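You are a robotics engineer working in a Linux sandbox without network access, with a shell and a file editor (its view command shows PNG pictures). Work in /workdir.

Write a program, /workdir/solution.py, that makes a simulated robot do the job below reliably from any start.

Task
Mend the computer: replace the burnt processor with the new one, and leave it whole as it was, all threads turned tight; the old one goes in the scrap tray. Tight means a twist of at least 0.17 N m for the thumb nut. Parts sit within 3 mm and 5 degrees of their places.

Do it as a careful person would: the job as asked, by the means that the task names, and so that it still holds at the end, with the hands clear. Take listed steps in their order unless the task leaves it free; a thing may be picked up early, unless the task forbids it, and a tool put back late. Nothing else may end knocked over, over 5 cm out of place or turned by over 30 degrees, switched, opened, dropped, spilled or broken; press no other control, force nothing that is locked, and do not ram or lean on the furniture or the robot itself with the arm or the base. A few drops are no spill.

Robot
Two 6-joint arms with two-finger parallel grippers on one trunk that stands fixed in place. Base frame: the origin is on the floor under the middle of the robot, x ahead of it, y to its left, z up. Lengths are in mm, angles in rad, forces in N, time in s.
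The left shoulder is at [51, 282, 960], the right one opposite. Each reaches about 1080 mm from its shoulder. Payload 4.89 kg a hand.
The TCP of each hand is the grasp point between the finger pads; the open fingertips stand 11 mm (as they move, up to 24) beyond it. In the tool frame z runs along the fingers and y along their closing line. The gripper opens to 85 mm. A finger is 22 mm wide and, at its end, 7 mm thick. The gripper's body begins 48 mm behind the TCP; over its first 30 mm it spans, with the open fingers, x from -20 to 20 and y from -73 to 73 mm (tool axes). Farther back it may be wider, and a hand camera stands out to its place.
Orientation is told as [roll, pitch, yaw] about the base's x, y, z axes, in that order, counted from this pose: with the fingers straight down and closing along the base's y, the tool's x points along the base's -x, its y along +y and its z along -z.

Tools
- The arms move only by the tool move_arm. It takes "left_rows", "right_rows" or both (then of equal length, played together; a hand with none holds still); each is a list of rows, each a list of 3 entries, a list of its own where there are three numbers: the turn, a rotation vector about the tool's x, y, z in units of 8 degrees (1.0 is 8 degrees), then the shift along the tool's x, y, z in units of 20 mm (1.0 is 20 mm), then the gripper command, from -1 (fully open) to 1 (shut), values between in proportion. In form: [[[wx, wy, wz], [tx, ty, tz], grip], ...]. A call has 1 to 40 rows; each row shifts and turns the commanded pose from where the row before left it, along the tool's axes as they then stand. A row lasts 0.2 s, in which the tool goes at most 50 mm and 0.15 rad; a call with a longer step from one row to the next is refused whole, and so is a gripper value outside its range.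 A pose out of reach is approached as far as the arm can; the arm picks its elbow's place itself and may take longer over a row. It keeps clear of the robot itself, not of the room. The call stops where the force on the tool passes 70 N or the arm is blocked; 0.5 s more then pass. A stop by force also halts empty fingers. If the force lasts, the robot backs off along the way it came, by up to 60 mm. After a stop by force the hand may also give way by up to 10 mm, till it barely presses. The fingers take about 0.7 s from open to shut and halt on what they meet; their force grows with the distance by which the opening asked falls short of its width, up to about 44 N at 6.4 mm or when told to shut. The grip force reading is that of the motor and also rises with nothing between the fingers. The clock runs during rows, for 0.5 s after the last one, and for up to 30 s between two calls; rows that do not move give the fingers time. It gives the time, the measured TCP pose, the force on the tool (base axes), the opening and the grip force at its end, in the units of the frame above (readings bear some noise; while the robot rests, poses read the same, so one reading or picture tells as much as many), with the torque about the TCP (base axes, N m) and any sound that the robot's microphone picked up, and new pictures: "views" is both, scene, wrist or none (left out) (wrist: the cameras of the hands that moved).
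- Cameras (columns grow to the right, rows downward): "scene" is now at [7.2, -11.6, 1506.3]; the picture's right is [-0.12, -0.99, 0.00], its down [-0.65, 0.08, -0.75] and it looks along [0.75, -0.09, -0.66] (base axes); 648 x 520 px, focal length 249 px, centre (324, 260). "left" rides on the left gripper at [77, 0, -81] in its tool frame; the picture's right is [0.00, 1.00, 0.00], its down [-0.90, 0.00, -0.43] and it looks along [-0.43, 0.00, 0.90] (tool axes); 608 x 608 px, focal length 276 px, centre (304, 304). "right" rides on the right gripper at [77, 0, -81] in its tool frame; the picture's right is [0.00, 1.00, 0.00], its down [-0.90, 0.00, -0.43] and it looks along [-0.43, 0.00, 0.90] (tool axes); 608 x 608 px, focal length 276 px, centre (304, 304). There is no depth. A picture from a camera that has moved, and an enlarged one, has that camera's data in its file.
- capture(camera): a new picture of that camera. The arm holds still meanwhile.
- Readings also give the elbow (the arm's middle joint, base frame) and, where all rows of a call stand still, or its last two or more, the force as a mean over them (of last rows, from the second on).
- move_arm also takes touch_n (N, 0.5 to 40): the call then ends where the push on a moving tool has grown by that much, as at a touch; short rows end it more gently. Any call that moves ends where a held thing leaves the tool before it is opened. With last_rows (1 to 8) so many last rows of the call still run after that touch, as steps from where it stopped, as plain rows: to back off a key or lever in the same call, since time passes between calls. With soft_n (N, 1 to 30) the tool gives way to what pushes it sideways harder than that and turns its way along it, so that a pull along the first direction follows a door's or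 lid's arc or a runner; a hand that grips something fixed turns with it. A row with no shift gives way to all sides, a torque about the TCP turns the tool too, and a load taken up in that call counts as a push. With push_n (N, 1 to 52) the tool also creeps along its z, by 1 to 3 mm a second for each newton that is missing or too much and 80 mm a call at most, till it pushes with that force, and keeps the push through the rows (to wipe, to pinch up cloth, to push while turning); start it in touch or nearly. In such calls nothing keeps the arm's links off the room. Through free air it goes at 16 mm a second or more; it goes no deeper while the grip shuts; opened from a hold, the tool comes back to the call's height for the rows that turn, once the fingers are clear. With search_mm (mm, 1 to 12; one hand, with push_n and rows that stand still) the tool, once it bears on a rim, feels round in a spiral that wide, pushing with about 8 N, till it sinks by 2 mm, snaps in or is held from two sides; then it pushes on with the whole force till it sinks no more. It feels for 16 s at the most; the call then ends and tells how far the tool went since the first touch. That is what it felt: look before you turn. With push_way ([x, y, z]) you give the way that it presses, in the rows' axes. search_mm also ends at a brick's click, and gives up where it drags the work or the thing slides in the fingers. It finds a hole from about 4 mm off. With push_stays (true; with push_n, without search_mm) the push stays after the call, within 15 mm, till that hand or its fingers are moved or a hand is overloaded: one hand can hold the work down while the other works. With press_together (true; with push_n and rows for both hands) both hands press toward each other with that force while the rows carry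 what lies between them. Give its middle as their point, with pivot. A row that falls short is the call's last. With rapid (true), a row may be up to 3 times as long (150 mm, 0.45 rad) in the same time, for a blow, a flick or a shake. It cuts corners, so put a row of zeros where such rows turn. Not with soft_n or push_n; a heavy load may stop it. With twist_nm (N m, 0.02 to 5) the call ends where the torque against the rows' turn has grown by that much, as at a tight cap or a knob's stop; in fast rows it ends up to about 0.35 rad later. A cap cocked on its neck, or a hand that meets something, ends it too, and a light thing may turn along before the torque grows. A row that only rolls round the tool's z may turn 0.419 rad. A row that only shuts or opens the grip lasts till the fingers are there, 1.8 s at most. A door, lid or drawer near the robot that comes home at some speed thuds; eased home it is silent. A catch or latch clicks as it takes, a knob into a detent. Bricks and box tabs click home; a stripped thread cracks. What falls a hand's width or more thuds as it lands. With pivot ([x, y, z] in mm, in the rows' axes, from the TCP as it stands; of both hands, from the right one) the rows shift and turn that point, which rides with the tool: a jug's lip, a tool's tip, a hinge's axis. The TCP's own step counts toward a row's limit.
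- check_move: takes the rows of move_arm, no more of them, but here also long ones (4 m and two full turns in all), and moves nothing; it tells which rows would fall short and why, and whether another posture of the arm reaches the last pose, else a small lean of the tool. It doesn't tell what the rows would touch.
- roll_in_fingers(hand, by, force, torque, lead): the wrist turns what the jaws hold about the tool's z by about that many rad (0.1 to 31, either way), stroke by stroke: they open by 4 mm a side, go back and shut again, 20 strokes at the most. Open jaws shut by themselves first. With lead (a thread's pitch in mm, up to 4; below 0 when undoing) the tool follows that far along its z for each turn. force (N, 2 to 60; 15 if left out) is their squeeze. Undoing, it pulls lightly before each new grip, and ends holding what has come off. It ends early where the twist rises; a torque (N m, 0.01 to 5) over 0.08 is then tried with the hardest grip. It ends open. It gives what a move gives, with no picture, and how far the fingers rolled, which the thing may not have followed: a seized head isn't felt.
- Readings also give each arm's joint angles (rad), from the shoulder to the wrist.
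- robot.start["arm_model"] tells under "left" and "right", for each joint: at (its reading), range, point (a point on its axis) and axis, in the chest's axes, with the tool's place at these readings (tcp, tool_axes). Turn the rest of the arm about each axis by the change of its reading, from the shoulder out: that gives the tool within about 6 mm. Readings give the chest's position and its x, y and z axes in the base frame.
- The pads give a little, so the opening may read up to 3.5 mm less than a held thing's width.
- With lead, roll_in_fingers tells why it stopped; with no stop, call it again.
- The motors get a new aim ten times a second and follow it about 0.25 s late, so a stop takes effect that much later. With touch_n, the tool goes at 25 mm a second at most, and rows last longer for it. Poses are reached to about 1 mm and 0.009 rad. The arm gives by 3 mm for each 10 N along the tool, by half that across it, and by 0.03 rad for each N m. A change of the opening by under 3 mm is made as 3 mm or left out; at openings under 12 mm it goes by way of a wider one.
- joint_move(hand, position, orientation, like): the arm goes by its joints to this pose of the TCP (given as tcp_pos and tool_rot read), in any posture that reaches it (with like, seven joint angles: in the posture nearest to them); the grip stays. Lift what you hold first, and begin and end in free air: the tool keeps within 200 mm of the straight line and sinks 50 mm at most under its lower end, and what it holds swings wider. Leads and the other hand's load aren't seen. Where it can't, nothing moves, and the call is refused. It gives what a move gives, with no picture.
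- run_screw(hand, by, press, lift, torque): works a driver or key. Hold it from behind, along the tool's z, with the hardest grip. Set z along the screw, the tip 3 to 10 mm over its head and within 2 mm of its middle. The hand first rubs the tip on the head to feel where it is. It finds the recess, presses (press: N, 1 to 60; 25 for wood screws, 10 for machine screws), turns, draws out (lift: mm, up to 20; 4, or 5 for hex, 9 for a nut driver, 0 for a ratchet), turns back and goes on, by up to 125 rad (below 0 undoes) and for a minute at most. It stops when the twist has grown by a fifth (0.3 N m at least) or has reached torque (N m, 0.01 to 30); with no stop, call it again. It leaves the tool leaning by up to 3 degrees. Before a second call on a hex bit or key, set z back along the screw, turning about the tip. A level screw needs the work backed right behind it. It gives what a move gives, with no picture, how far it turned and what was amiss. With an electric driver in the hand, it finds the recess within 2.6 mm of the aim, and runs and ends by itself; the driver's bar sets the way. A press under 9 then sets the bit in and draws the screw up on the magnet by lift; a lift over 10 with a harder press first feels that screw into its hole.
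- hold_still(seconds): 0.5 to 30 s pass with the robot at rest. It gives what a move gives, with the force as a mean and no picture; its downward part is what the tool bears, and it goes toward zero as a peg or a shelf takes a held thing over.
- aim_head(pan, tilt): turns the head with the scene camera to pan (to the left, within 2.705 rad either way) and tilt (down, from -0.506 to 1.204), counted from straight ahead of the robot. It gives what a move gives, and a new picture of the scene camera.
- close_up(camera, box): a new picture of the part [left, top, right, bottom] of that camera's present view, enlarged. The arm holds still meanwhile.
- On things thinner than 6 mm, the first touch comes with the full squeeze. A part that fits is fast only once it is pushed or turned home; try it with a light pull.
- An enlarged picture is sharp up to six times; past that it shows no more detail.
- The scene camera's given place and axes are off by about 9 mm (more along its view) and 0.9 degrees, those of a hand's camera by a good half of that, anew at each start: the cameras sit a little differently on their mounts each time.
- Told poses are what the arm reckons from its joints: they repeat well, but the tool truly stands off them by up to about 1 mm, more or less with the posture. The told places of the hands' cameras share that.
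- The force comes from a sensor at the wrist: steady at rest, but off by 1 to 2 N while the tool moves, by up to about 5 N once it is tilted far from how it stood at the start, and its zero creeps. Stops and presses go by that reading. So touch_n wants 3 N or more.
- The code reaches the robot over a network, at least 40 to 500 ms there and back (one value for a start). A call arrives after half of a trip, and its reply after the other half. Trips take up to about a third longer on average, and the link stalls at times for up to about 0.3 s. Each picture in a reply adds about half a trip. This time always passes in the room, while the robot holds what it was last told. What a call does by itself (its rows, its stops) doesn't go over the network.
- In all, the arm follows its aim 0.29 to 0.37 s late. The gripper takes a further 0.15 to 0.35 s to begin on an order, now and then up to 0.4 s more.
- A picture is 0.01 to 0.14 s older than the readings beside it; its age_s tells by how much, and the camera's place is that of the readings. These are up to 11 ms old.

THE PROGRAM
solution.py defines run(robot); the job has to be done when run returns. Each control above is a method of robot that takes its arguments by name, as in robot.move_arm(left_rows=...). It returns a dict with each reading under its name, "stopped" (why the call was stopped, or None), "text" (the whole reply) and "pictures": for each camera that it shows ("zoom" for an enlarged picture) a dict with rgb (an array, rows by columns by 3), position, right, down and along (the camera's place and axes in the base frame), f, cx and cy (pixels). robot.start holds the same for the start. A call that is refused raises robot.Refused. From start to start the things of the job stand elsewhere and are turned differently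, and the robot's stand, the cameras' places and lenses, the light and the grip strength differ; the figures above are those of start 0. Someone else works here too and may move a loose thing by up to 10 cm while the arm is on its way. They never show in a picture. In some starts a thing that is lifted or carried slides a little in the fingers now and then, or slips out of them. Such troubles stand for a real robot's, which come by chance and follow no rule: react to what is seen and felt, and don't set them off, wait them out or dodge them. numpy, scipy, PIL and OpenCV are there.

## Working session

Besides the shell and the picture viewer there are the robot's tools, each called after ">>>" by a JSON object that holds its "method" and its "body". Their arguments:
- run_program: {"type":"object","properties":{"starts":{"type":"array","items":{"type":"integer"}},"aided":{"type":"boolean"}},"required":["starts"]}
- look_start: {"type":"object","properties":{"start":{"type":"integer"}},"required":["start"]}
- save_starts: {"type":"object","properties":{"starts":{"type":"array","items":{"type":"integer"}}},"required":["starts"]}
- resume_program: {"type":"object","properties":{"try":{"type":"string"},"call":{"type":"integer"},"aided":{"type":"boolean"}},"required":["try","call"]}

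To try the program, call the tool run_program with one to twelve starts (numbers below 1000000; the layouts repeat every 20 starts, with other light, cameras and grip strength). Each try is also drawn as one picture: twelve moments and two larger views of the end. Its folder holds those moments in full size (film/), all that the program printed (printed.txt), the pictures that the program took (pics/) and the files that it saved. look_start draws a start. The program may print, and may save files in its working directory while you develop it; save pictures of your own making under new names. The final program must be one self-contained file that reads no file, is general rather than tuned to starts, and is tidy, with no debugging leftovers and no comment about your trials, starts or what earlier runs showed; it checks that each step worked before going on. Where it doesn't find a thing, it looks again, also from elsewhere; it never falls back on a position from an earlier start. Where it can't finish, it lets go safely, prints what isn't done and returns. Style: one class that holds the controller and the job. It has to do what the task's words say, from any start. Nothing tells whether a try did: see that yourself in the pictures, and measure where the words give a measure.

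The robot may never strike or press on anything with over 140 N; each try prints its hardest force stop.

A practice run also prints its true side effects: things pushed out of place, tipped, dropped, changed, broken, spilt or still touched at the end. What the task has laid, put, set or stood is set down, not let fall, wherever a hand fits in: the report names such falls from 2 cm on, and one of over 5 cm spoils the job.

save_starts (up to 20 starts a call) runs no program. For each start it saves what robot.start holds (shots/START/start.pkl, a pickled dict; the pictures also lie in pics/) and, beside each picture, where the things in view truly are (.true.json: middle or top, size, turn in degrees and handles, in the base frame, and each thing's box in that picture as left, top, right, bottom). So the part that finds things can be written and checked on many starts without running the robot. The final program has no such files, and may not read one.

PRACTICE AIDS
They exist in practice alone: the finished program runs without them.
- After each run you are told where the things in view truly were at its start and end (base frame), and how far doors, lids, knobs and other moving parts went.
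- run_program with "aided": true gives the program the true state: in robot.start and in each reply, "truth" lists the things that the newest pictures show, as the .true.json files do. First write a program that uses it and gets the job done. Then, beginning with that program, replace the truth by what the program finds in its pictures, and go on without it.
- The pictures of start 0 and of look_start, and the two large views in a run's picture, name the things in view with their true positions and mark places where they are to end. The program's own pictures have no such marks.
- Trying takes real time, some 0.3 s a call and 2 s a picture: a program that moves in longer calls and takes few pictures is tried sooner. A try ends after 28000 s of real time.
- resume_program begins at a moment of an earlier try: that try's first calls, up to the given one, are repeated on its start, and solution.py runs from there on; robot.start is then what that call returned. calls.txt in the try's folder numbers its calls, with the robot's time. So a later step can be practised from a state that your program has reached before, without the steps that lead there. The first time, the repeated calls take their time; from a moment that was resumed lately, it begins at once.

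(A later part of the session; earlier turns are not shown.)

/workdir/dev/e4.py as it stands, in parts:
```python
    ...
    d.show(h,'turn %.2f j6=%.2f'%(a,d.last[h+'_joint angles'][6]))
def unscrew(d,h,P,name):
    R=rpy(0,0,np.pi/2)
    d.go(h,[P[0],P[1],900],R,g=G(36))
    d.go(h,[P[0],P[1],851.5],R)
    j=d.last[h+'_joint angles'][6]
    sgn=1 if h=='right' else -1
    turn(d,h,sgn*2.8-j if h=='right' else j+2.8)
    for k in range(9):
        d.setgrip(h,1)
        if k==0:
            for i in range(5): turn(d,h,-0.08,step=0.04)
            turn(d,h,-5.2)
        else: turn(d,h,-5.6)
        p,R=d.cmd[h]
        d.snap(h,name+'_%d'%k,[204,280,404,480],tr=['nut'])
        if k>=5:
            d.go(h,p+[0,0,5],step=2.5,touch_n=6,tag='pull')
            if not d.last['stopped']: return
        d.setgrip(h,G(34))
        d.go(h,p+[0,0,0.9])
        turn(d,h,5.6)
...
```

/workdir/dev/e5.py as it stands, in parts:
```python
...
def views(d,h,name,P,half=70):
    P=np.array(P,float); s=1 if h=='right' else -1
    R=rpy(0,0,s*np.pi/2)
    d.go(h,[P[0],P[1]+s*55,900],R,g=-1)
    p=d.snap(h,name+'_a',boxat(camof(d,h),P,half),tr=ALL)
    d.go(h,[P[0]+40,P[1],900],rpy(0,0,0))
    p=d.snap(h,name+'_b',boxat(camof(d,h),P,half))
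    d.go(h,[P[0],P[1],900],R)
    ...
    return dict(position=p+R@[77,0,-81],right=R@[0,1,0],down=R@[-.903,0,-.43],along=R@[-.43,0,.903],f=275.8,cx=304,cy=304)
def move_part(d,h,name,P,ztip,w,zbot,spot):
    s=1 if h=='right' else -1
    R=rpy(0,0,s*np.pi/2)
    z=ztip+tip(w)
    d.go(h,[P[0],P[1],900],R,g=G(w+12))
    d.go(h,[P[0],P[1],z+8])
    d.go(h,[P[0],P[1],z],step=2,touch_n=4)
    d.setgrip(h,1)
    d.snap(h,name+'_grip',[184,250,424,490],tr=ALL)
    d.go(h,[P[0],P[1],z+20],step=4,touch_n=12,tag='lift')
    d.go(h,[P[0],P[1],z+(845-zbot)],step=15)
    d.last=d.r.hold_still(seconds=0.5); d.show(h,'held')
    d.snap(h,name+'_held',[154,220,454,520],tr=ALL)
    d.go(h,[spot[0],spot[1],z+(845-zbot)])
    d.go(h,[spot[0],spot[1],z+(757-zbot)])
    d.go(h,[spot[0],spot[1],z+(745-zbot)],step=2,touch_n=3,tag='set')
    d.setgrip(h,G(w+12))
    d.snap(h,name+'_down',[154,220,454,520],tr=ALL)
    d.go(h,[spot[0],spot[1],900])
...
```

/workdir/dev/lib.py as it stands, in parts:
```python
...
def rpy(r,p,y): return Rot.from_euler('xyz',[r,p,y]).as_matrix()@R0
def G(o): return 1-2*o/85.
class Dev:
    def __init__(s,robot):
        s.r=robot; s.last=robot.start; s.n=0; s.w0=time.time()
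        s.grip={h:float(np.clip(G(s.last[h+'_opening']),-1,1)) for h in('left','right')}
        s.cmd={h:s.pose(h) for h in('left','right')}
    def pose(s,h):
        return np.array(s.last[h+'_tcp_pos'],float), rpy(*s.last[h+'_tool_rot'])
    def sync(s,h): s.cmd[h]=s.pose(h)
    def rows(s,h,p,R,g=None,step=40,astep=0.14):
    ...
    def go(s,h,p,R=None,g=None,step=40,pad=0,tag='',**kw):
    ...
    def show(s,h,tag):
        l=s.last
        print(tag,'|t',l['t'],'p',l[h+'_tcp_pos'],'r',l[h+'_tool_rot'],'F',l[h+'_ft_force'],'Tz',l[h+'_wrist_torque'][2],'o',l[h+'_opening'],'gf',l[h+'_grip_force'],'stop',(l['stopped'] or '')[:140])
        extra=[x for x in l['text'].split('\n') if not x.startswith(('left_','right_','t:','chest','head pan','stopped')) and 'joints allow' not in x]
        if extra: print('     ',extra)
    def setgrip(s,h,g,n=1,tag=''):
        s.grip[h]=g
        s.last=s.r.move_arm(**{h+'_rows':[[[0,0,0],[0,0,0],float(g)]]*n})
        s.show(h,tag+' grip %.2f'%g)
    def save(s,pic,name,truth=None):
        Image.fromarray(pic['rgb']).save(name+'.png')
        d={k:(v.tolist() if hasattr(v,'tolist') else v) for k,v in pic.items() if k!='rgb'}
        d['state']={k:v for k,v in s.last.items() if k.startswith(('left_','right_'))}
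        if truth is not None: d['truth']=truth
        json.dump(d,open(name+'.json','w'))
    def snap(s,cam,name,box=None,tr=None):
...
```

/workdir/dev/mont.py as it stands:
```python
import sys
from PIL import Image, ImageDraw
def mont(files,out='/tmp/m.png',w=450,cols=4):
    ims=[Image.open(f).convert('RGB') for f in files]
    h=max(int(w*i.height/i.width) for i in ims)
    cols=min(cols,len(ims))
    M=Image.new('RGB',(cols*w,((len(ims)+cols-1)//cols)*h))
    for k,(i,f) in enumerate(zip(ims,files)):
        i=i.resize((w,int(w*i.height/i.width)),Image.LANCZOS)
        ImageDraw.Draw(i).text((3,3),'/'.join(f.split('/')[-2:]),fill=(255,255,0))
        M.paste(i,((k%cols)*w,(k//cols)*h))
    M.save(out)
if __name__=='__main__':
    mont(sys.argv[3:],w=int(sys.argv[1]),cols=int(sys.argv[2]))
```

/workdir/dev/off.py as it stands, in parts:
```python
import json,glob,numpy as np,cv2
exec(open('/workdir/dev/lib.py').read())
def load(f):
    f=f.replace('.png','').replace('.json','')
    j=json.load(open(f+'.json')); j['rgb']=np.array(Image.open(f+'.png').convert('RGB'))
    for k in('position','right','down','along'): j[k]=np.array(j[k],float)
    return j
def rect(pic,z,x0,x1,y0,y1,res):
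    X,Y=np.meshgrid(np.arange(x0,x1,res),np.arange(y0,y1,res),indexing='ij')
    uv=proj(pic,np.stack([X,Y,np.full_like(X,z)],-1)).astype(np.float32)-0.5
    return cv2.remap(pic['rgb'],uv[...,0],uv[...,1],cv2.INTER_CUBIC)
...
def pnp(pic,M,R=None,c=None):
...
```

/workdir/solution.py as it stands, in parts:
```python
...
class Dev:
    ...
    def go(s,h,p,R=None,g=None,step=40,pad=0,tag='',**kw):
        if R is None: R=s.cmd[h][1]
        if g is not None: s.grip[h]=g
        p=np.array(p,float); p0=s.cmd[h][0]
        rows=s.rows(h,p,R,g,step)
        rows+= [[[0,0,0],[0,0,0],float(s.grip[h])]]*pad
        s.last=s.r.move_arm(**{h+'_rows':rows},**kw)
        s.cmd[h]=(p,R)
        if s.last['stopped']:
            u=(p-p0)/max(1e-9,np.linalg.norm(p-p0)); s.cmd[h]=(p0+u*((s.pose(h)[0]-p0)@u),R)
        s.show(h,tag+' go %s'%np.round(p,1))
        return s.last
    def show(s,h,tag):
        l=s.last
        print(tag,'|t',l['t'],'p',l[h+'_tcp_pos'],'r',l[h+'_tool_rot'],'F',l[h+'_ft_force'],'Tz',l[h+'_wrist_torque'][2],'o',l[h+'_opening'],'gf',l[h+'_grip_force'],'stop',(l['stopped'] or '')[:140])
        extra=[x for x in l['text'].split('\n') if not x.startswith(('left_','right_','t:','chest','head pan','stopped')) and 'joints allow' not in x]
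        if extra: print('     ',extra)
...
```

```bash
cd /workdir; cat > dev/a2.py <<'EOF'
exec(open('/workdir/dev/off.py').read())
np.set_printoptions(suppress=True,linewidth=200)
D=pickle.load(open('/tmp/pnp.pkl','rb'))
E=lambda v:Rot.from_rotvec(v).as_matrix()
L=lambda R:Rot.from_matrix(R).as_rotvec()
a=np.arcsin(0.43); MR=np.array([[0,1,0],[-np.cos(a),0,-np.sin(a)],[-np.sin(a),0,np.cos(a)]]).T; mp=np.array([77,0,-81.])
for st in(0,10,15,28):
  for h in('right','left'):
    d=[D[st,h,k] for k in range(8)]
    c0=np.mean([x[1] for x in d],0)
    # told camera against told tcp
    def rel(x): return np.array([np.r_[ct-(tp+E(-x[:3])@Rt@E(-x[6:9])@MR.T@mp)-x[3:6], 100*L(E(-x[:3])@Rt@E(-x[6:9])@MR.T@TR.T)] for R,c,Rt,ct,TR,tp,q in d])
    s=least_squares(lambda x:rel(x).ravel(),np.zeros(9)); r=rel(s.x)
    print(st,h,'told cam vs tcp: rot',np.round(s.x[:3]*1e3,1),'off',np.round(s.x[3:6],2),'mountrot',np.round(s.x[6:9]*1e3,1),'rms',np.round(r.std(0)*[1,1,1,10,10,10],2))
    b=s.x
    for mode in('tcp','cam','mix','mixp'):
        def tool(x):
            R,c,Rt,ct,TR,tp,q=x
            Rv=E(-b[:3])@Rt@E(-b[6:9])@MR.T
            if mode=='tcp': return TR,tp
            if mode=='cam': return Rt@MR.T, ct-Rt@MR.T@mp
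            if mode=='mix': return Rv,tp
            return Rv,ct-Rv@mp-b[3:6]
        def res(x):
            o=[]
            for y in d:
                TR,tp=tool(y); Rc=E(x[:3])@TR@E(x[6:9])@MR; cc=tp+x[3:6]+E(x[:3])@TR@(mp+x[9:12])
                # error at a point 170 mm along the tool from the camera
                pt=np.array([0,60,150.])
                o.append(np.r_[cc+Rc@pt-y[1]-y[0]@pt,100*L(Rc@y[0].T)])
            return np.array(o)
        s=least_squares(lambda x:res(x).ravel(),np.zeros(12)); r=res(s.x)
        print('    ',mode,'Wrot',np.round(s.x[:3]*1e3,1),'Woff',np.round(s.x[3:6],2),'X',np.round(s.x[6:9]*1e3,1),np.round(s.x[9:12],2),'rms',np.round(r.std(0)*[1,1,1,10,10,10],2))
EOF
python3 dev/a2.py
```

```text
0 right told cam vs tcp: rot [ 0.9  0.8 -1.8] off [ 1.64  0.16 -0.77] mountrot [-0.7 -0.  -0.5] rms [0.19 0.16 0.25 0.52 0.84 0.6 ]
     tcp Wrot [ 1.8 -1.7 -2.1] Woff [ 1.08 -0.17  1.3 ] X [-4.7  0.9 -0.8] [-6.49  2.43  8.12] rms [0.14 0.17 0.21 0.71 0.72 0.66]
     cam Wrot [ 0.5 -2.4  1.9] Woff [-0.48 -0.38  2.03] X [-4.8  1.1  1.9] [-6.4   2.76  8.11] rms [0.11 0.1  0.12 0.63 0.3  0.27]
     mix Wrot [ 1.4 -1.4  0.2] Woff [ 1.09 -0.16  1.3 ] X [-4.4  0.3  1.5] [-6.45  2.61  8.15] rms [0.12 0.18 0.21 0.6  0.33 0.27]
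     mixp Wrot [ 1.5 -1.5 -0.6] Woff [ 1.11 -0.16  1.28] X [-4.5  0.4  0.8] [-6.41  2.57  8.13] rms [0.11 0.11 0.1  0.63 0.32 0.27]
0 left told cam vs tcp: rot [1.1 1.4 2.9] off [0.63 0.93 1.52] mountrot [-0.4 -2.3  3.7] rms [0.17 0.16 0.14 0.6  0.63 0.5 ]
     tcp Wrot [-0.  -0.7  2.5] Woff [0.93 0.78 0.43] X [-2.1  8.3  4.7] [0.13 5.6  2.11] rms [0.13 0.11 0.14 0.61 0.67 0.52]
     cam Wrot [-1.2 -2.2  1.9] Woff [ 0.37 -0.27 -0.5 ] X [-2.2  8.4  2.9] [0.21 5.66 2.67] rms [0.15 0.12 0.13 0.57 0.44 0.16]
     mix Wrot [-0.1 -0.3  5.1] Woff [0.93 0.78 0.46] X [-1.8  7.9  7.5] [0.14 5.84 2.18] rms [0.13 0.09 0.13 0.53 0.48 0.16]
     mixp Wrot [-0.  -0.5  4.5] Woff [0.89 0.75 1.04] X [-1.8  7.9  7. ] [0.2  5.86 2.76] rms [0.15 0.11 0.09 0.56 0.47 0.16]
10 right told cam vs tcp: rot [-1.   0.3 -5.6] off [-0.82  1.52 -1.08] mountrot [-1.   2.  -3.2] rms [0.23 0.19 0.15 0.78 1.34 0.79]
     tcp Wrot [ 0.7 -0.  -0.8] Woff [0.32 0.33 0.13] X [0.3 5.  3.3] [ 2.1  -0.6  -2.83] rms [0.18 0.16 0.12 1.14 0.64 0.71]
     cam Wrot [ 1.4 -0.1  5.1] Woff [ 1.16 -1.04  2.2 ] X [0.8 4.8 7.5] [ 2.39 -0.12 -1.77] rms [0.26 0.31 0.22 1.11 1.1  0.63]
     mix Wrot [ 0.2  0.2 -0.6] Woff [0.31 0.34 0.18] X [0.3 3.7 3.7] [ 2.21 -0.58 -2.68] rms [0.2  0.17 0.11 1.1  1.11 0.63]
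     mixp Wrot [ 0.3  0.2 -0.7] Woff [0.31 0.39 1.12] X [0.4 3.7 3.6] [ 2.39 -0.59 -1.74] rms [0.26 0.31 0.19 1.11 1.1  0.63]
10 left told cam vs tcp: rot [-0.8  0.3 -5.1] off [-0.99  0.25  1.68] mountrot [-0.8  1.5 -2.8] rms [0.17 0.14 0.25 0.55 0.64 0.62]
     tcp Wrot [-0.4 -0.1 -0.5] Woff [ 0.04 -0.47 -0.31] X [-6.9 -2.4  6.8] [-0.99 -2.7  -2.88] rms [0.16 0.07 0.1  0.57 0.64 0.56]
     cam Wrot [ 0.6 -0.5  2.4] Woff [ 1.   -0.69 -1.02] X [-6.5 -2.1  8.1] [-0.87 -2.34 -1.87] rms [0.15 0.14 0.23 0.29 0.22 0.28]
     mix Wrot [-0.5 -0.2 -3.4] Woff [ 0.04 -0.47 -0.34] X [-6.8 -2.8  4.4] [-0.97 -2.87 -2.89] rms [0.17 0.09 0.1  0.3  0.16 0.28]
     mixp Wrot [-0.3 -0.1 -2.9] Woff [-0.01 -0.52  0.67] X [-6.7 -2.8  4.8] [-0.87 -2.77 -1.86] rms [0.15 0.12 0.21 0.29 0.2  0.28]
15 right told cam vs tcp: rot [0.6 0.8 2.4] off [ 0.43  1.46 -0.91] mountrot [-0.8 -1.2  1.6] rms [0.09 0.13 0.12 0.63 1.   0.72]
     tcp Wrot [-0.2  0.2 -0.5] Woff [ 0.29 -0.15 -0.95] X [6.1 8.5 1.6] [-1.54  4.26  4.49] rms [0.14 0.14 0.1  0.46 0.47 0.58]
     cam Wrot [-1.  -0.4 -0.9] Woff [-0.1  -1.64  0.53] X [6.  8.7 1.8] [-1.41  4.26  5.1 ] rms [0.09 0.12 0.14 0.35 0.49 0.28]
     mix Wrot [-0.4  0.7  2.9] Woff [ 0.28 -0.15 -0.88] X [6.5 7.8 5. ] [-1.5   4.55  4.61] rms [0.13 0.12 0.1  0.37 0.44 0.29]
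     mixp Wrot [-0.4  0.5  1.7] Woff [ 0.28 -0.13 -0.36] X [6.4 7.9 3.9] [-1.42  4.46  5.13] rms [0.09 0.12 0.12 0.36 0.47 0.28]
15 left told cam vs tcp: rot [ 0.7 -0.3 -2.8] off [-0.46  0.7   1.6 ] mountrot [-0.3  1.9 -3.2] rms [0.26 0.14 0.17 0.95 0.53 0.57]
     tcp Wrot [-0.7 -3.  -1. ] Woff [ 1.35  0.59 -0.29] X [-6.3  2.5 -0.5] [-3.34 -2.08 -0.86] rms [0.19 0.11 0.2  0.83 0.74 0.5 ]
     cam Wrot [-1.4 -2.7  1.1] Woff [ 1.71 -0.14 -0.27] X [-6.4  2.8  2.2] [-3.3  -2.01  0.78] rms [0.2  0.13 0.06 0.52 0.76 0.21]
     mix Wrot [-0.3 -3.1 -3.4] Woff [ 1.35  0.6  -0.3 ] X [-6.7  2.4 -3.1] [-3.35 -2.31 -0.87] rms [0.18 0.12 0.18 0.47 0.77 0.25]
     mixp Wrot [-0.5 -3.  -2.4] Woff [1.28 0.6  1.32] X [-6.7  2.4 -2.1] [-3.31 -2.26  0.77] rms [0.2  0.12 0.07 0.49 0.77 0.23]
28 right told cam vs tcp: rot [ 1.7  1.1 -3.6] off [ 1.43 -0.94 -0.94] mountrot [-0.3  1.8 -3.6] rms [0.13 0.18 0.1  0.49 0.88 0.94]
     tcp Wrot [ 0.7  0.5 -2.6] Woff [ 0.15  0.14 -0.17] X [ -5.6  -1.2 -10.5] [ 5.97  3.82 -3.41] rms [0.1  0.12 0.08 0.67 0.8  0.84]
     cam Wrot [-1.4 -0.7 -0.2] Woff [-1.22  0.96  0.97] X [-5.8 -1.  -7.7] [ 5.98  3.99 -3.2 ] rms [0.07 0.2  0.11 0.78 0.63 0.27]
     mix Wrot [ 0.5  0.7 -5.6] Woff [ 0.13  0.13 -0.15] X [ -5.8  -1.4 -13.5] [ 5.99  3.55 -3.37] rms [0.11 0.13 0.1  0.83 0.61 0.24]
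     mixp Wrot [ 0.6  0.6 -4.9] Woff [0.12 0.13 0.06] X [ -5.8  -1.3 -12.8] [ 6.    3.59 -3.16] rms [0.07 0.2  0.08 0.82 0.6  0.25]
28 left told cam vs tcp: rot [ 1.4  1.9 -0.4] off [1.14 0.39 1.75] mountrot [-0.1  0.3 -0.5] rms [0.11 0.14 0.19 0.36 0.34 0.7 ]
     tcp Wrot [ 0.7  0.2 -0.9] Woff [ 0.35 -0.23  0.32] X [1.5 5.5 0.2] [2.77 0.1  3.84] rms [0.07 0.08 0.1  0.51 0.43 0.78]
     cam Wrot [-0.8 -1.9 -1.2] Woff [-0.7  -0.74 -1.13] X [1.8 5.8 0.4] [2.73 0.18 4.05] rms [0.1  0.16 0.19 0.5  0.44 0.3 ]
     mix Wrot [ 0.8  0.4 -3. ] Woff [ 0.34 -0.23  0.38] X [ 1.6  5.5 -1.6] [ 2.77 -0.03  3.9 ] rms [0.08 0.08 0.1  0.32 0.45 0.32]
     mixp Wrot [ 0.8  0.3 -2.4] Woff [ 0.31 -0.25  0.65] X [ 1.7  5.6 -1. ] [2.75 0.07 4.17] rms [0.09 0.15 0.13 0.38 0.45 0.31]
```

```bash
cd /workdir; cat >> dev/off.py <<'EOF'
E=lambda v:Rot.from_rotvec(v).as_matrix()
L=lambda R:Rot.from_matrix(R).as_rotvec()
_a=np.arcsin(0.43); MR=np.array([[0,1,0],[-np.cos(_a),0,-np.sin(_a)],[-np.sin(_a),0,np.cos(_a)]]).T; mp=np.array([77,0,-81.])
CAL0={'right':np.array([1.8e-3,-1.7e-3,-2.1e-3,1.08,-.17,1.3,-4.7e-3,.9e-3,-.8e-3,-6.49,2.43,8.12]),'left':np.array([0,-.7e-3,2.5e-3,.93,.78,.43,-2.1e-3,8.3e-3,4.7e-3,.13,5.6,2.11])}
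def true0(f):
    p=load(f); h=min(['left','right'],key=lambda h:np.linalg.norm(np.array(p['state'][h+'_tcp_pos'])-p['position']))
    x=CAL0[h]; tp=np.array(p['state'][h+'_tcp_pos']);TR=rpy(*p['state'][h+'_tool_rot'])
    R=E(x[:3])@TR@E(x[6:9])@MR; p['position']=tp+x[3:6]+E(x[:3])@TR@(mp+x[9:12])
    p['right'],p['down'],p['along']=R.T
    return p
def ruled(pic,C,z,hx,hy,res,tick=5):
    im=np.ascontiguousarray(rect(pic,z,C[0]-hx,C[0]+hx,C[1]-hy,C[1]+hy,res))
    for a in range(-int(hx//tick)*tick,int(hx)+1,tick):
        r=int(round((a+hx)/res)); cv2.line(im,(0,r),(12,r),(255,0,255)); cv2.putText(im,str(a),(14,r+4),0,0.4,(255,0,255))
    for a in range(-int(hy//tick)*tick,int(hy)+1,tick):
        r=int(round((a+hy)/res)); cv2.line(im,(r,0),(r,12),(255,0,255)); cv2.putText(im,str(a),(r-10,24),0,0.4,(255,0,255))
    return im
def tri(f1,uv1,f2,uv2):
    A=np.zeros((3,3));b=np.zeros(3)
    for f,uv in((f1,uv1),(f2,uv2)):
        p=true0(f); d=p['along']+p['right']*(uv[0]-p['cx'])/p['f']+p['down']*(uv[1]-p['cy'])/p['f']; d/=np.linalg.norm(d)
        M=np.eye(3)-np.outer(d,d);A+=M;b+=M@p['position']
    return np.linalg.solve(A,b)
EOF
cat > dev/a3.py <<'EOF'
exec(open('/workdir/dev/off.py').read())
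# height map by plane sweep between two calibrated views
def sweep(f1,f2,C,hx,hy,zs,res=0.1):
    a,b=true0(f1),true0(f2); out=[]
    for z in zs:
        g=[]
        for p in(a,b):
            im=rect(p,z,C[0]-hx,C[0]+hx,C[1]-hy,C[1]+hy,res).astype(np.float32)
            im=cv2.GaussianBlur(im,(0,0),1.5)
            g.append(np.sqrt((cv2.Sobel(im,-1,1,0)**2+cv2.Sobel(im,-1,0,1)**2).sum(-1)))
        out.append(np.corrcoef(g[0].ravel(),g[1].ravel())[0,1])
    return zs[int(np.argmax(out))],round(max(out),2)
r='runs/006_start0/'
zs=np.arange(755,785,0.1)
for n,C,hx,hy in[('pcb',(755-32,-120+32),9,9),('lid',(755+10,-120),3,12),('substrate',(755-18.3,-120+15),1.2,3),('wall+y',(755,-120+24),1.7,15),('wallcorner',(755+24,-120-24),2,2),('wallgap',(755-23.5,-120+12),2,2),('standoff',(755,-120+42),7,7)]:
    print(n,sweep(r+'cpu_a',r+'cpu_b',C,hx,hy,zs))
zs=np.arange(800,842,0.1)
for n,f,C,hx,hy in[('stud','fan',(755,-78),2.6,2.6),('tube','fan',(755+6,-78),3,5),('hub','fan',(755,-120),10.3,10.3),('fanhole','fan',(755-20.5,-120+20.5),4,4),('rim','cooler',(755-27,-120+21),2.5,2.5),('fin','cooler',(755-24,-120+27),2,2),('bar','bar',(755,-120+50),9,3)]:
    print(n,sweep(r+f+'_a',r+f+'_b',C,hx,hy,zs))
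ims=[ruled(true0(r+'cpu_a'),(755,-120),777,30,30,0.075),ruled(true0(r+'cpu_b'),(755,-120),777,30,30,0.075)]
Image.fromarray(np.hstack(ims)).save('/tmp/m.png')
EOF
python3 dev/a3.py
```

```text
pcb (np.float64(765.1000000000023), np.float64(0.69))
lid (np.float64(779.5000000000056), np.float64(0.97))
substrate (np.float64(776.4000000000049), np.float64(0.95))
wall+y (np.float64(777.000000000005), np.float64(0.89))
wallcorner (np.float64(776.6000000000049), np.float64(0.99))
wallgap (np.float64(776.5000000000049), np.float64(0.94))
standoff (np.float64(779.3000000000055), np.float64(0.5))
stud (np.float64(819.1000000000043), np.float64(0.46))
tube (np.float64(815.1000000000034), np.float64(0.4))
hub (np.float64(814.1000000000032), np.float64(0.43))
fanhole (np.float64(815.4000000000035), np.float64(0.61))
rim (np.float64(812.6000000000029), np.float64(0.35))
fin (np.float64(805.0000000000011), np.float64(0.85))
bar (np.float64(821.7000000000049), np.float64(0.51))
```

View /tmp/m.png

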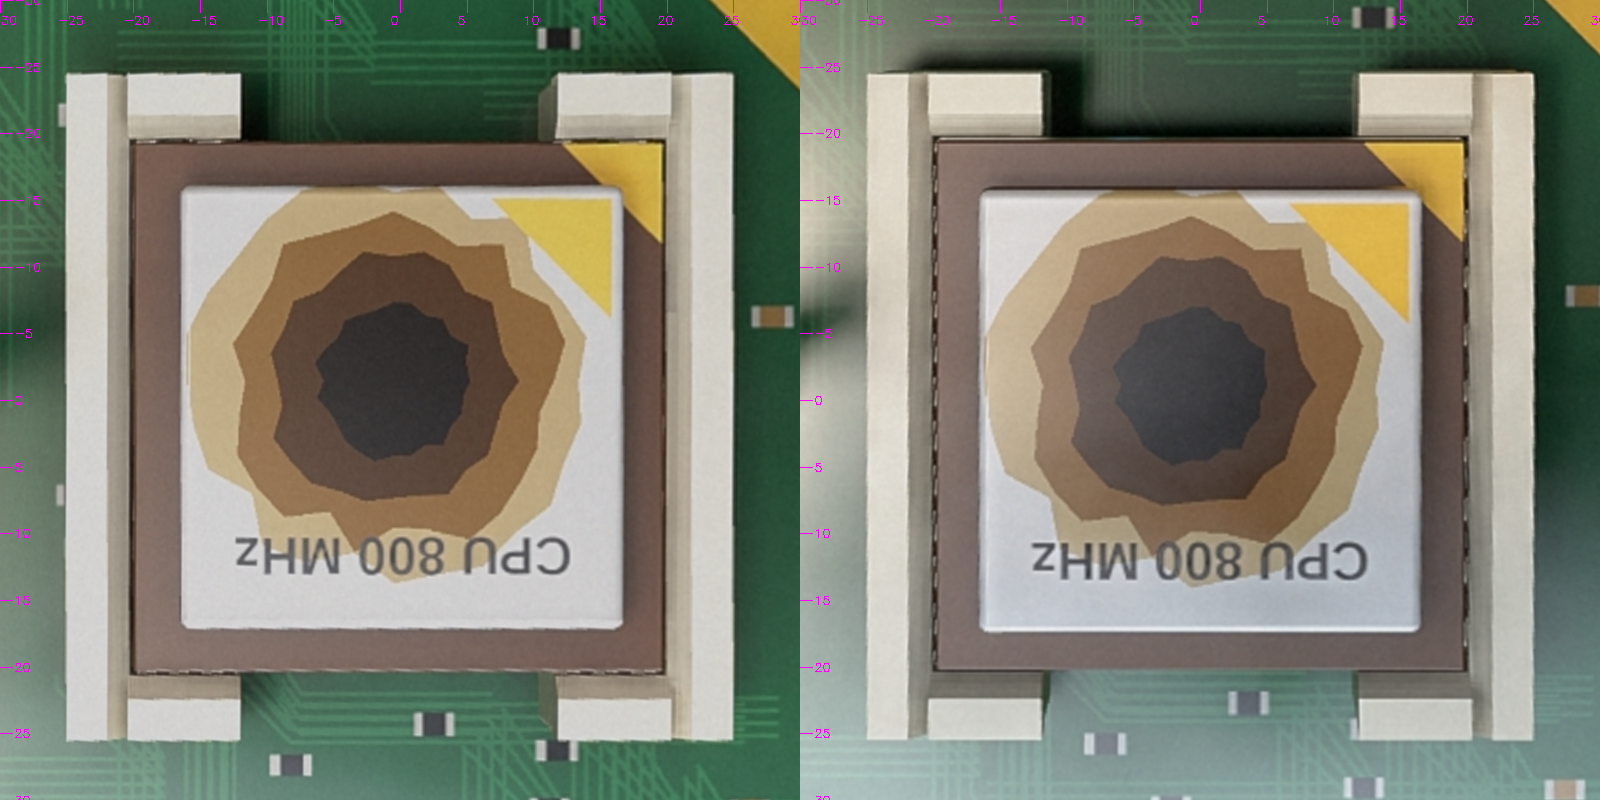

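```bash
cd /workdir; python3 - <<'EOF'
s=open('dev/lib.py').read()
s=s.replace("class Dev:","_log=open('log.txt','w')\nimport builtins\ndef print(*a):\n    builtins.print(*a,file=_log,flush=True)\nclass Dev:")
open('dev/librun.py','w').write(s)
e4=open('dev/e4.py').read(); e5=open('dev/e5.py').read()
open('dev/common.py','w').write(e4[:e4.index('def unscrew')]+e5[:e5.index('def move_part')])
EOF
cat > dev/e7.py <<'EOF'
BOX=[154,220,454,520]
def exact(d,h,p,R=None):
    p=np.array(p,float)
    d.go(h,p+[0,0,4],R); e=d.pose(h)[0]-d.cmd[h][0]; d.cmd[h]=(d.cmd[h][0]+e*0.8,d.cmd[h][1]); d.go(h,p)
def back(d,h,name,spot,zpark,w,seat,zseat,off=(0,0),yaw=None,rise=24):
    s=1 if h=='right' else -1
    R=rpy(0,0,s*np.pi/2)
    d.go(h,[spot[0],spot[1],900],R if yaw is None else rpy(0,0,yaw),g=G(w+12))
    exact(d,h,[spot[0],spot[1],zpark+8])
    d.go(h,[spot[0],spot[1],zpark+0.3],step=2,touch_n=4)
    d.setgrip(h,1)
    d.go(h,[spot[0],spot[1],zpark+92])
    S=np.array([seat[0]+off[0],seat[1]+off[1],0])
    d.go(h,S+[0,0,zpark+92],R)
    exact(d,h,S+[0,0,zseat+rise])
    d.snap(h,name+'_hover',BOX,tr=[name])
    d.go(h,S+[0,0,zseat-3],step=2,touch_n=7,tag='insert')
    d.last=d.r.hold_still(seconds=0.5); d.show(h,'in')
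    d.snap(h,name+'_in',BOX,tr=[name])
def run(robot):
    robot.start.update(robot.hold_still(seconds=0.5)); d=Dev(robot); h='right'
    SR=np.array([754.4,-119.8,0]); SL=np.array([754.6,-120.8,0])
    R=rpy(0,0,np.pi/2)
    d.go(h,SR+[0,0,830],R,g=G(48))
    exact(d,h,SR+[0,0,803])
    d.go(h,SR+[0,0,780],step=2,touch_n=4,tag='gap depth')
    d.go(h,SR+[0,0,793])
    d.setgrip(h,1); d.snap(h,'old_grip',BOX,tr=['burnt'])
    d.go(h,SR+[0,0,805],step=2,touch_n=15,tag='pull')
    d.go(h,SR+[0,0,870]); d.snap(h,'old_held',BOX,tr=['burnt'])
    r=robot.check_move(right_rows=[[[0,0,0],[0,-15,0],1]]); print(r)
    d.go(h,[880,-300,870],rpy(0,0,0)); d.snap(h,'tray_wide')
    d.go(h,[915,-310,810],rpy(0,-0.2,0))
    d.go(h,[915,-310,765],step=2,touch_n=3,tag='tray')
    d.setgrip(h,G(50)); d.snap(h,'old_down',BOX,tr=['burnt'])
    d.go(h,[900,-310,850]); d.snap(h,'old_above',BOX,tr=['burnt'])
    d.go(h,[650,-350,950],rpy(0,0,0))
    h='left'; R=rpy(0,0,-np.pi/2)
    views(d,h,'sock',[755,-120,776],60)
    N=np.array([904.5,49.2,0])
    d.go(h,[880,65,850],R,g=G(50)); d.snap(h,'new_wide')
    d.go(h,N+[0,0,796]); d.snap(h,'new_hover',BOX)
    exact(d,h,N+[0,0,790])
    d.setgrip(h,G(40)); d.go(h,N+[0,0,775],step=1.5,touch_n=3,tag='lid touch')
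    d.go(h,d.cmd[h][0]+[0,0,1.2]); d.setgrip(h,1); d.go(h,N+[0,0,795]); d.snap(h,'new_lid',BOX,tr=['new'])
    d.go(h,N+[0,0,775],step=1.5,touch_n=3,tag='put back'); d.setgrip(h,G(52))
    d.go(h,N+[0,0,777],step=2,touch_n=4); d.setgrip(h,1); d.snap(h,'new_grip',BOX,tr=['new'])
    d.go(h,N+[0,0,790]); d.go(h,[880,65,830]); d.go(h,[820,20,870]); d.go(h,SL+[0,0,870])
    exact(d,h,SL+[0.9,0,803]); d.snap(h,'new_over',BOX,tr=['new'])
    d.go(h,SL+[0.9,0,785],step=1.5,touch_n=5,tag='insert'); d.snap(h,'new_in',BOX,tr=['new'])
    d.last=robot.move_arm(left_rows=[[Z,Z,1]]*10,push_n=15); d.show(h,'push'); d.sync(h); d.snap(h,'new_in2',BOX,tr=['new'])
    d.setgrip(h,G(48)); d.go(h,SL+[0,0,900],R); views(d,h,'newin',[755,-120,776],60)
    d.go(h,[650,250,1000])
    h='right'
    back(d,h,'cooler',[704.6,-310.9],778.9,56,[754.9,-120.9],808.9,off=(0,0),rise=60); d.setgrip(h,G(68)); d.go(h,[755,-120,900]); d.go(h,[650,-350,950])
    h='left'
    back(d,h,'fan',[720.4,39.9],774.5,50,[754.9,-119.8],830.6,off=(0,1.0),rise=8); d.setgrip(h,G(62)); d.snap(h,'fan_rel',BOX,tr=['fan']); d.go(h,[755,-120,900]); d.go(h,[650,250,1000])
    h='right'
    back(d,h,'bar',[840.1,-310.8],773.3,16,[754.6,-120.3],841.9,off=(0,0.8),rise=22); d.setgrip(h,G(28)); d.go(h,[755,-120,900])
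    back(d,h,'nut',[789.7,-259.5],777.4,24,[754.5,-161.8],857.8,off=(0,0.5),rise=8,yaw=1.377)
    print('wall',time.time()-d.w0)
EOF
cat dev/librun.py dev/common.py dev/e7.py > solution.py
```

```text
(no output)
```

>>> {"method": "resume_program", "body": {"try": "runs/006_start0", "call": 68, "aided": true}}

```text
start 0: the program crashed; ended at 190 s after 51 calls; force stops 3, the hardest at 89 N; side effects: retro cpu is still touched; retro bar is still touched; picture: runs/008_start0/film.png
truly, at the start (base frame, mm): new processor middle [905.0, 50.0, 760.0], turned -90.0 degrees; copper cooler middle [755.0, -120.0, 798.0], turned -90.0 degrees; cooler fan middle [755.0, -120.0, 811.0], turned -90.0 degrees; clamp bar middle [755.0, -120.0, 821.0], turned -90.0 degrees; thumb nut middle [755.0, -78.0, 831.0], turned -90.0 degrees; thumb nut middle [755.0, -162.0, 831.0], turned -90.0 degrees; retro scrap top [915.0, -310.0, 753.0], turned -90.0 degrees
truly, at the end (base frame, mm): new processor middle [762.0, -127.0, 844.0], turned -88.0 degrees; copper cooler middle [753.0, -120.0, 798.0], turned -90.0 degrees; cooler fan middle [754.0, -120.0, 811.0], turned -90.0 degrees; clamp bar middle [754.0, -120.0, 821.0], turned -90.0 degrees; thumb nut middle [753.0, -78.0, 832.0], turned -167.0 degrees; retro scrap top [914.0, -309.0, 753.0], turned -90.0 degrees; computer mainboard middle [778.0, -130.0, 791.0], turned -90.0 degrees; computer work board middle [813.0, -119.0, 748.0], turned -90.0 degrees; scrap tray middle [914.0, -309.0, 760.0], turned -90.0 degrees; computer leaflet middle [1122.0, -48.0, 873.0], turned -95.0 degrees
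Traceback (most recent call last):
  File "solution.py", line 148, in run
    d.go(h,SL+[0.9,0,785],step=1.5,touch_n=5,tag='insert'); d.snap(h,'new_in',BOX,tr=['new'])
    ~~~~^^^^^^^^^^^^^^^^^^^^^^^^^^^^^^^^^^^^^^^^^^^^^^^^^^
  File "solution.py", line 37, in go
    s.last=s.r.move_arm(**{h+'_rows':rows},**kw)
           ~~~~~~~~~~~~^^^^^^^^^^^^^^^^^^^^^^^^^
Refused: the rows must be a list of 1 to 40 entries
```

```bash
cd /workdir; r=runs/008_start0; cut -c1-150 $r/log.txt | grep -v "^ go\|^ grip -\|^ grip 0" | grep -v "T \['\(copper\|cooler\|clamp\).*749.0" | head -90; grep "^{" $r/log.txt | cut -c1-900; python3 dev/mont.py 400 5 $r/old_grip.png $r/old_held.png $r/old_down.png $r/sock_a.png $r/new_lid.png $r/new_grip.png $r/new_over.png $r/new_in2.png $r/cooler_hover.png $r/fan_hover.png $r/fan_rel.png $r/bar_hover.png $r/nut_hover.png $r/nut_in.png $r/old_above.png
```

```text
      ['stops so far: 1, the hardest at 89 N']
gap depth go [ 754.4 -119.8  780. ] |t 121.4 p [758.2, -119.5, 835.9] r [0.025, 0.0, 1.555] F [8.0, 0.8, 7.6] Tz 0.06 o 42.3 gf 12.0 stop stopped in r
      ['stops so far: 1, the hardest at 89 N']
      ['stops so far: 1, the hardest at 89 N']
 grip 1.00 |t 128.9 p [760.4, -119.3, 807.5] r [0.009, -0.002, 1.56] F [9.4, -0.9, 33.2] Tz 0.15 o 87.1 gf 23.1 stop 
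      ['stops so far: 1, the hardest at 89 N']
pull go [ 754.4 -119.8  805. ] |t 132.0 p [759.5, -119.5, 815.9] r [0.001, 0.0, 1.562] F [9.6, -0.5, 26.0] Tz 0.09 o 78.1 gf 22.9 stop 
      ['stops so far: 1, the hardest at 89 N']
      ['stops so far: 1, the hardest at 89 N']
{'stopped': None, 'text': 'right hand would fall short: row 1 (row 1: joint 3 at its end (1 is at the shoulder); short by 139.0 mm and 0.0 rad; no cle
      ['stops so far: 1, the hardest at 89 N']
      ['stops so far: 1, the hardest at 89 N']
tray go [ 915. -310.  765.] |t 142.3 p [911.1, -311.4, 777.5] r [-0.007, -0.164, -0.01] F [0.4, -0.6, 1.3] Tz -0.01 o 0.0 gf 35.2 stop stopped in row 
      ['stops so far: 1, the hardest at 89 N']
      ['stops so far: 1, the hardest at 89 N']
      ['stops so far: 1, the hardest at 89 N']
      ['stops so far: 1, the hardest at 89 N']
      ['left hand out of reach, approached as far as the arm can: row 12 (row 12: joint 3 at its end (1 is at the shoulder); short by 10.0 mm and 0.03
   T ['new processor', [905.0, 50.0, 760.0], [40.0, 40.0, 6.0], -90.0, 0, [757.0, 763.0]]
   T ['copper cooler', [754.0, -120.0, 798.0], [100.0, 56.0, 38.0], -90.0, 0, [779.0, 818.0]]
   T ['cooler fan', [754.0, -120.0, 811.0], [50.0, 50.0, 12.0], -90.0, 0, [805.0, 817.0]]
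   T ['clamp bar', [755.0, -120.0, 821.0], [104.0, 16.0, 6.0], -90.0, 0, [818.0, 824.0]]
      ['stops so far: 1, the hardest at 89 N']
      ['stops so far: 1, the hardest at 89 N']
      ['stops so far: 1, the hardest at 89 N']
      ['stops so far: 1, the hardest at 89 N']
      ['stops so far: 1, the hardest at 89 N']
      ['stops so far: 1, the hardest at 89 N']
      ['stops so far: 1, the hardest at 89 N']
lid touch go [904.5  49.2 775. ] |t 169.5 p [903.2, 52.2, 776.2] r [0.003, -0.005, -1.539] F [0.9, -0.2, 1.3] Tz -0.01 o 40.3 gf 1.2 stop 
      ['stops so far: 1, the hardest at 89 N']
      ['stops so far: 1, the hardest at 89 N']
 grip 1.00 |t 172.9 p [902.6, 51.9, 780.2] r [0.007, -0.004, -1.539] F [-0.1, 0.1, 6.4] Tz 0.0 o 5.9 gf 42.8 stop 
      ['stops so far: 1, the hardest at 89 N']
      ['stops so far: 1, the hardest at 89 N']
   T ['new processor', [903.0, 50.0, 791.0], [40.0, 40.0, 6.0], -88.0, 90, [771.0, 812.0]]
put back go [904.5  49.2 775. ] |t 177.3 p [902.2, 51.7, 780.7] r [0.004, -0.005, -1.539] F [-0.3, 0.0, 1.1] Tz 0.03 o 5.9 gf 41.7 stop stopped in row
      ['stops so far: 1, the hardest at 89 N']
      ['stops so far: 1, the hardest at 89 N']
      ['stops so far: 1, the hardest at 89 N']
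 grip 1.00 |t 181.7 p [903.7, 52.3, 777.6] r [0.009, -0.005, -1.539] F [4.3, -0.1, 1.1] Tz -0.06 o 22.1 gf 43.3 stop 
      ['stops so far: 1, the hardest at 89 N']
   T ['new processor', [906.0, 49.0, 775.0], [40.0, 40.0, 6.0], -88.0, 117, [756.0, 794.0]]
      ['stops so far: 1, the hardest at 89 N']
      ['stops so far: 1, the hardest at 89 N']
      ['stops so far: 1, the hardest at 89 N']
      ['stops so far: 1, the hardest at 89 N']
      ['stops so far: 2, the hardest at 89 N']
      ['stops so far: 3, the hardest at 89 N']
   T ['new processor', [762.0, -126.0, 844.0], [40.0, 40.0, 6.0], -88.0, 88, [824.0, 864.0]]
{'stopped': None, 'text': 'right hand would fall short: row 1 (row 1: joint 3 at its end (1 is at the shoulder); short by 139.0 mm and 0.0 rad; no clear posture reaches the last pose from here)', 'right hand would fall short': 'row 1 (row 1: joint 3 at its end (1 is at the shoulder); short by 139.0 mm and 0.0 rad; no clear posture reaches the last pose from here)', 'truth': [{'name': 'new processor', 'centre': [905.0, 50.0, 760.0], 'size': [40.0, 40.0, 6.0], 'yaw': -90.0, 'tilt': 0, 'foot_top_z': [757.0, 763.0]}, {'name': 'copper cooler', 'centre': [754.0, -120.0, 798.0], 'size': [100.0, 56.0, 38.0], 'yaw': -90.0, 'tilt': 0, 'foot_top_z': [779.0, 818.0]}, {'name': 'cooler fan', 'centre': [754.0, -120.0, 811.0], 'size': [50.0, 50.0, 12.0], 'yaw': -90.0, 'tilt': 0, 'foot_top_z': [805.0, 817.0]}, {'name': 'clamp bar', 'centre': [755.0, -120.0, 821.0], 'size': [104.0, 16.0, 6.0], 'yaw': -90.Traceback (most recent call last):
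  File "/workdir/dev/mont.py", line 14, in <module>
    mont(sys.argv[3:],w=int(sys.argv[1]),cols=int(sys.argv[2]))
    ~~~~^^^^^^^^^^^^^^^^^^^^^^^^^^^^^^^^^^^^^^^^^^^^^^^^^^^^^^^
  File "/workdir/dev/mont.py", line 4, in mont
    ims=[Image.open(f).convert('RGB') for f in files]
         ~~~~~~~~~~^^^
    fp = builtins.open(filename, "rb")
FileNotFoundError: [Errno 2] No such file or directory: 'runs/008_start0/new_in2.png'
```

View /tmp/m.png

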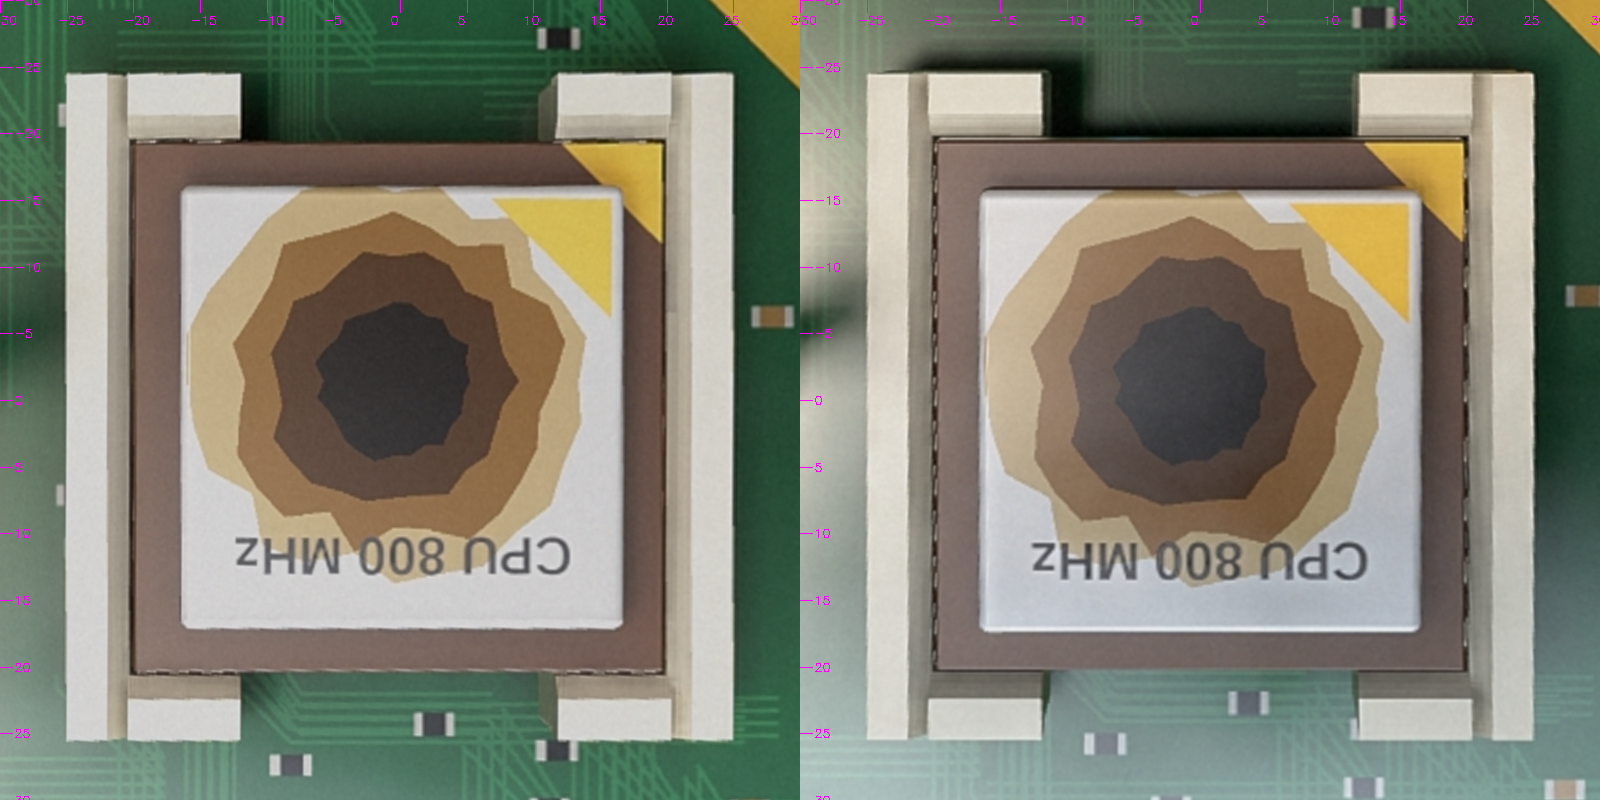

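```bash
cd /workdir; tail -2 runs/006_start0/calls.txt; python3 - <<'EOF'
s=open('dev/librun.py').read()
s=s.replace("and 'joints allow' not in x]","and 'joints allow' not in x and 'stops so far' not in x]")
s=s.replace("        s.show(h,tag+' go","        if 'out of reach' in s.last['text']: s.sync(h)\n        s.show(h,tag+' go")
open('dev/librun.py','w').write(s)
s=open('dev/e7.py').read()
s=s.replace("    r=robot.check_move(right_rows=[[[0,0,0],[0,-15,0],1]]); print(r)\n","")
s=s.replace("d.go(h,[880,65,850],R,g=G(50))","d.go(h,[870,70,850],R,g=G(50))")
a=s.index("    d.setgrip(h,G(40)); d.go(h,N+[0,0,775]"); b=s.index("    d.go(h,N+[0,0,777]")
s=s[:a]+s[b:]
s=s.replace("d.go(h,N+[0,0,796]); d.snap","d.go(h,N+[-5,2,800]); d.go(h,N+[0,0,792]); d.snap").replace("exact(d,h,N+[0,0,790])","exact(d,h,N+[0,0,786])")
s=s.replace("d.go(h,[880,65,830])","d.go(h,[875,68,830])")
open('dev/e7.py','w').write(s)
EOF
cat dev/librun.py dev/common.py dev/e7.py > solution.py
```

```text
181 292.8 s close_up
182 296.2 s move_arm
```

>>> {"method": "resume_program", "body": {"try": "runs/006_start0", "call": 182, "aided": true}}

```text
start 0: the program ran to its end; ended at 463 s after 115 calls; force stops 0; side effects: retro nut1 is still touched; picture: runs/009_start0/film.png
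truly, at the start (base frame, mm): new processor middle [905.0, 50.0, 760.0], turned -90.0 degrees; copper cooler middle [755.0, -120.0, 798.0], turned -90.0 degrees; cooler fan middle [755.0, -120.0, 811.0], turned -90.0 degrees; clamp bar middle [755.0, -120.0, 821.0], turned -90.0 degrees; thumb nut middle [755.0, -78.0, 831.0], turned -90.0 degrees; thumb nut middle [755.0, -162.0, 831.0], turned -90.0 degrees; retro scrap top [915.0, -310.0, 753.0], turned -90.0 degrees
truly, at the end (base frame, mm): new processor middle [756.0, -120.0, 776.0], turned -90.0 degrees; copper cooler middle [756.0, -120.0, 798.0], turned -90.0 degrees; cooler fan middle [755.0, -119.0, 811.0], turned -90.0 degrees; clamp bar middle [755.0, -120.0, 821.0], turned -90.0 degrees; thumb nut middle [790.0, -300.0, 756.0], turned -96.0 degrees; thumb nut middle [755.0, -162.0, 837.0], turned -90.0 degrees; burnt processor middle [920.0, -310.0, 756.0], turned -180.0 degrees; retro scrap top [915.0, -310.0, 753.0], turned -90.0 degrees; computer mainboard middle [780.0, -130.0, 791.0], turned -90.0 degrees; computer work board middle [815.0, -120.0, 748.0], turned -90.0 degrees; scrap tray middle [915.0, -310.0, 760.0], turned -90.0 degrees; computer leaflet middle [1122.0, -48.0, 873.0], turned -95.0 degrees
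```

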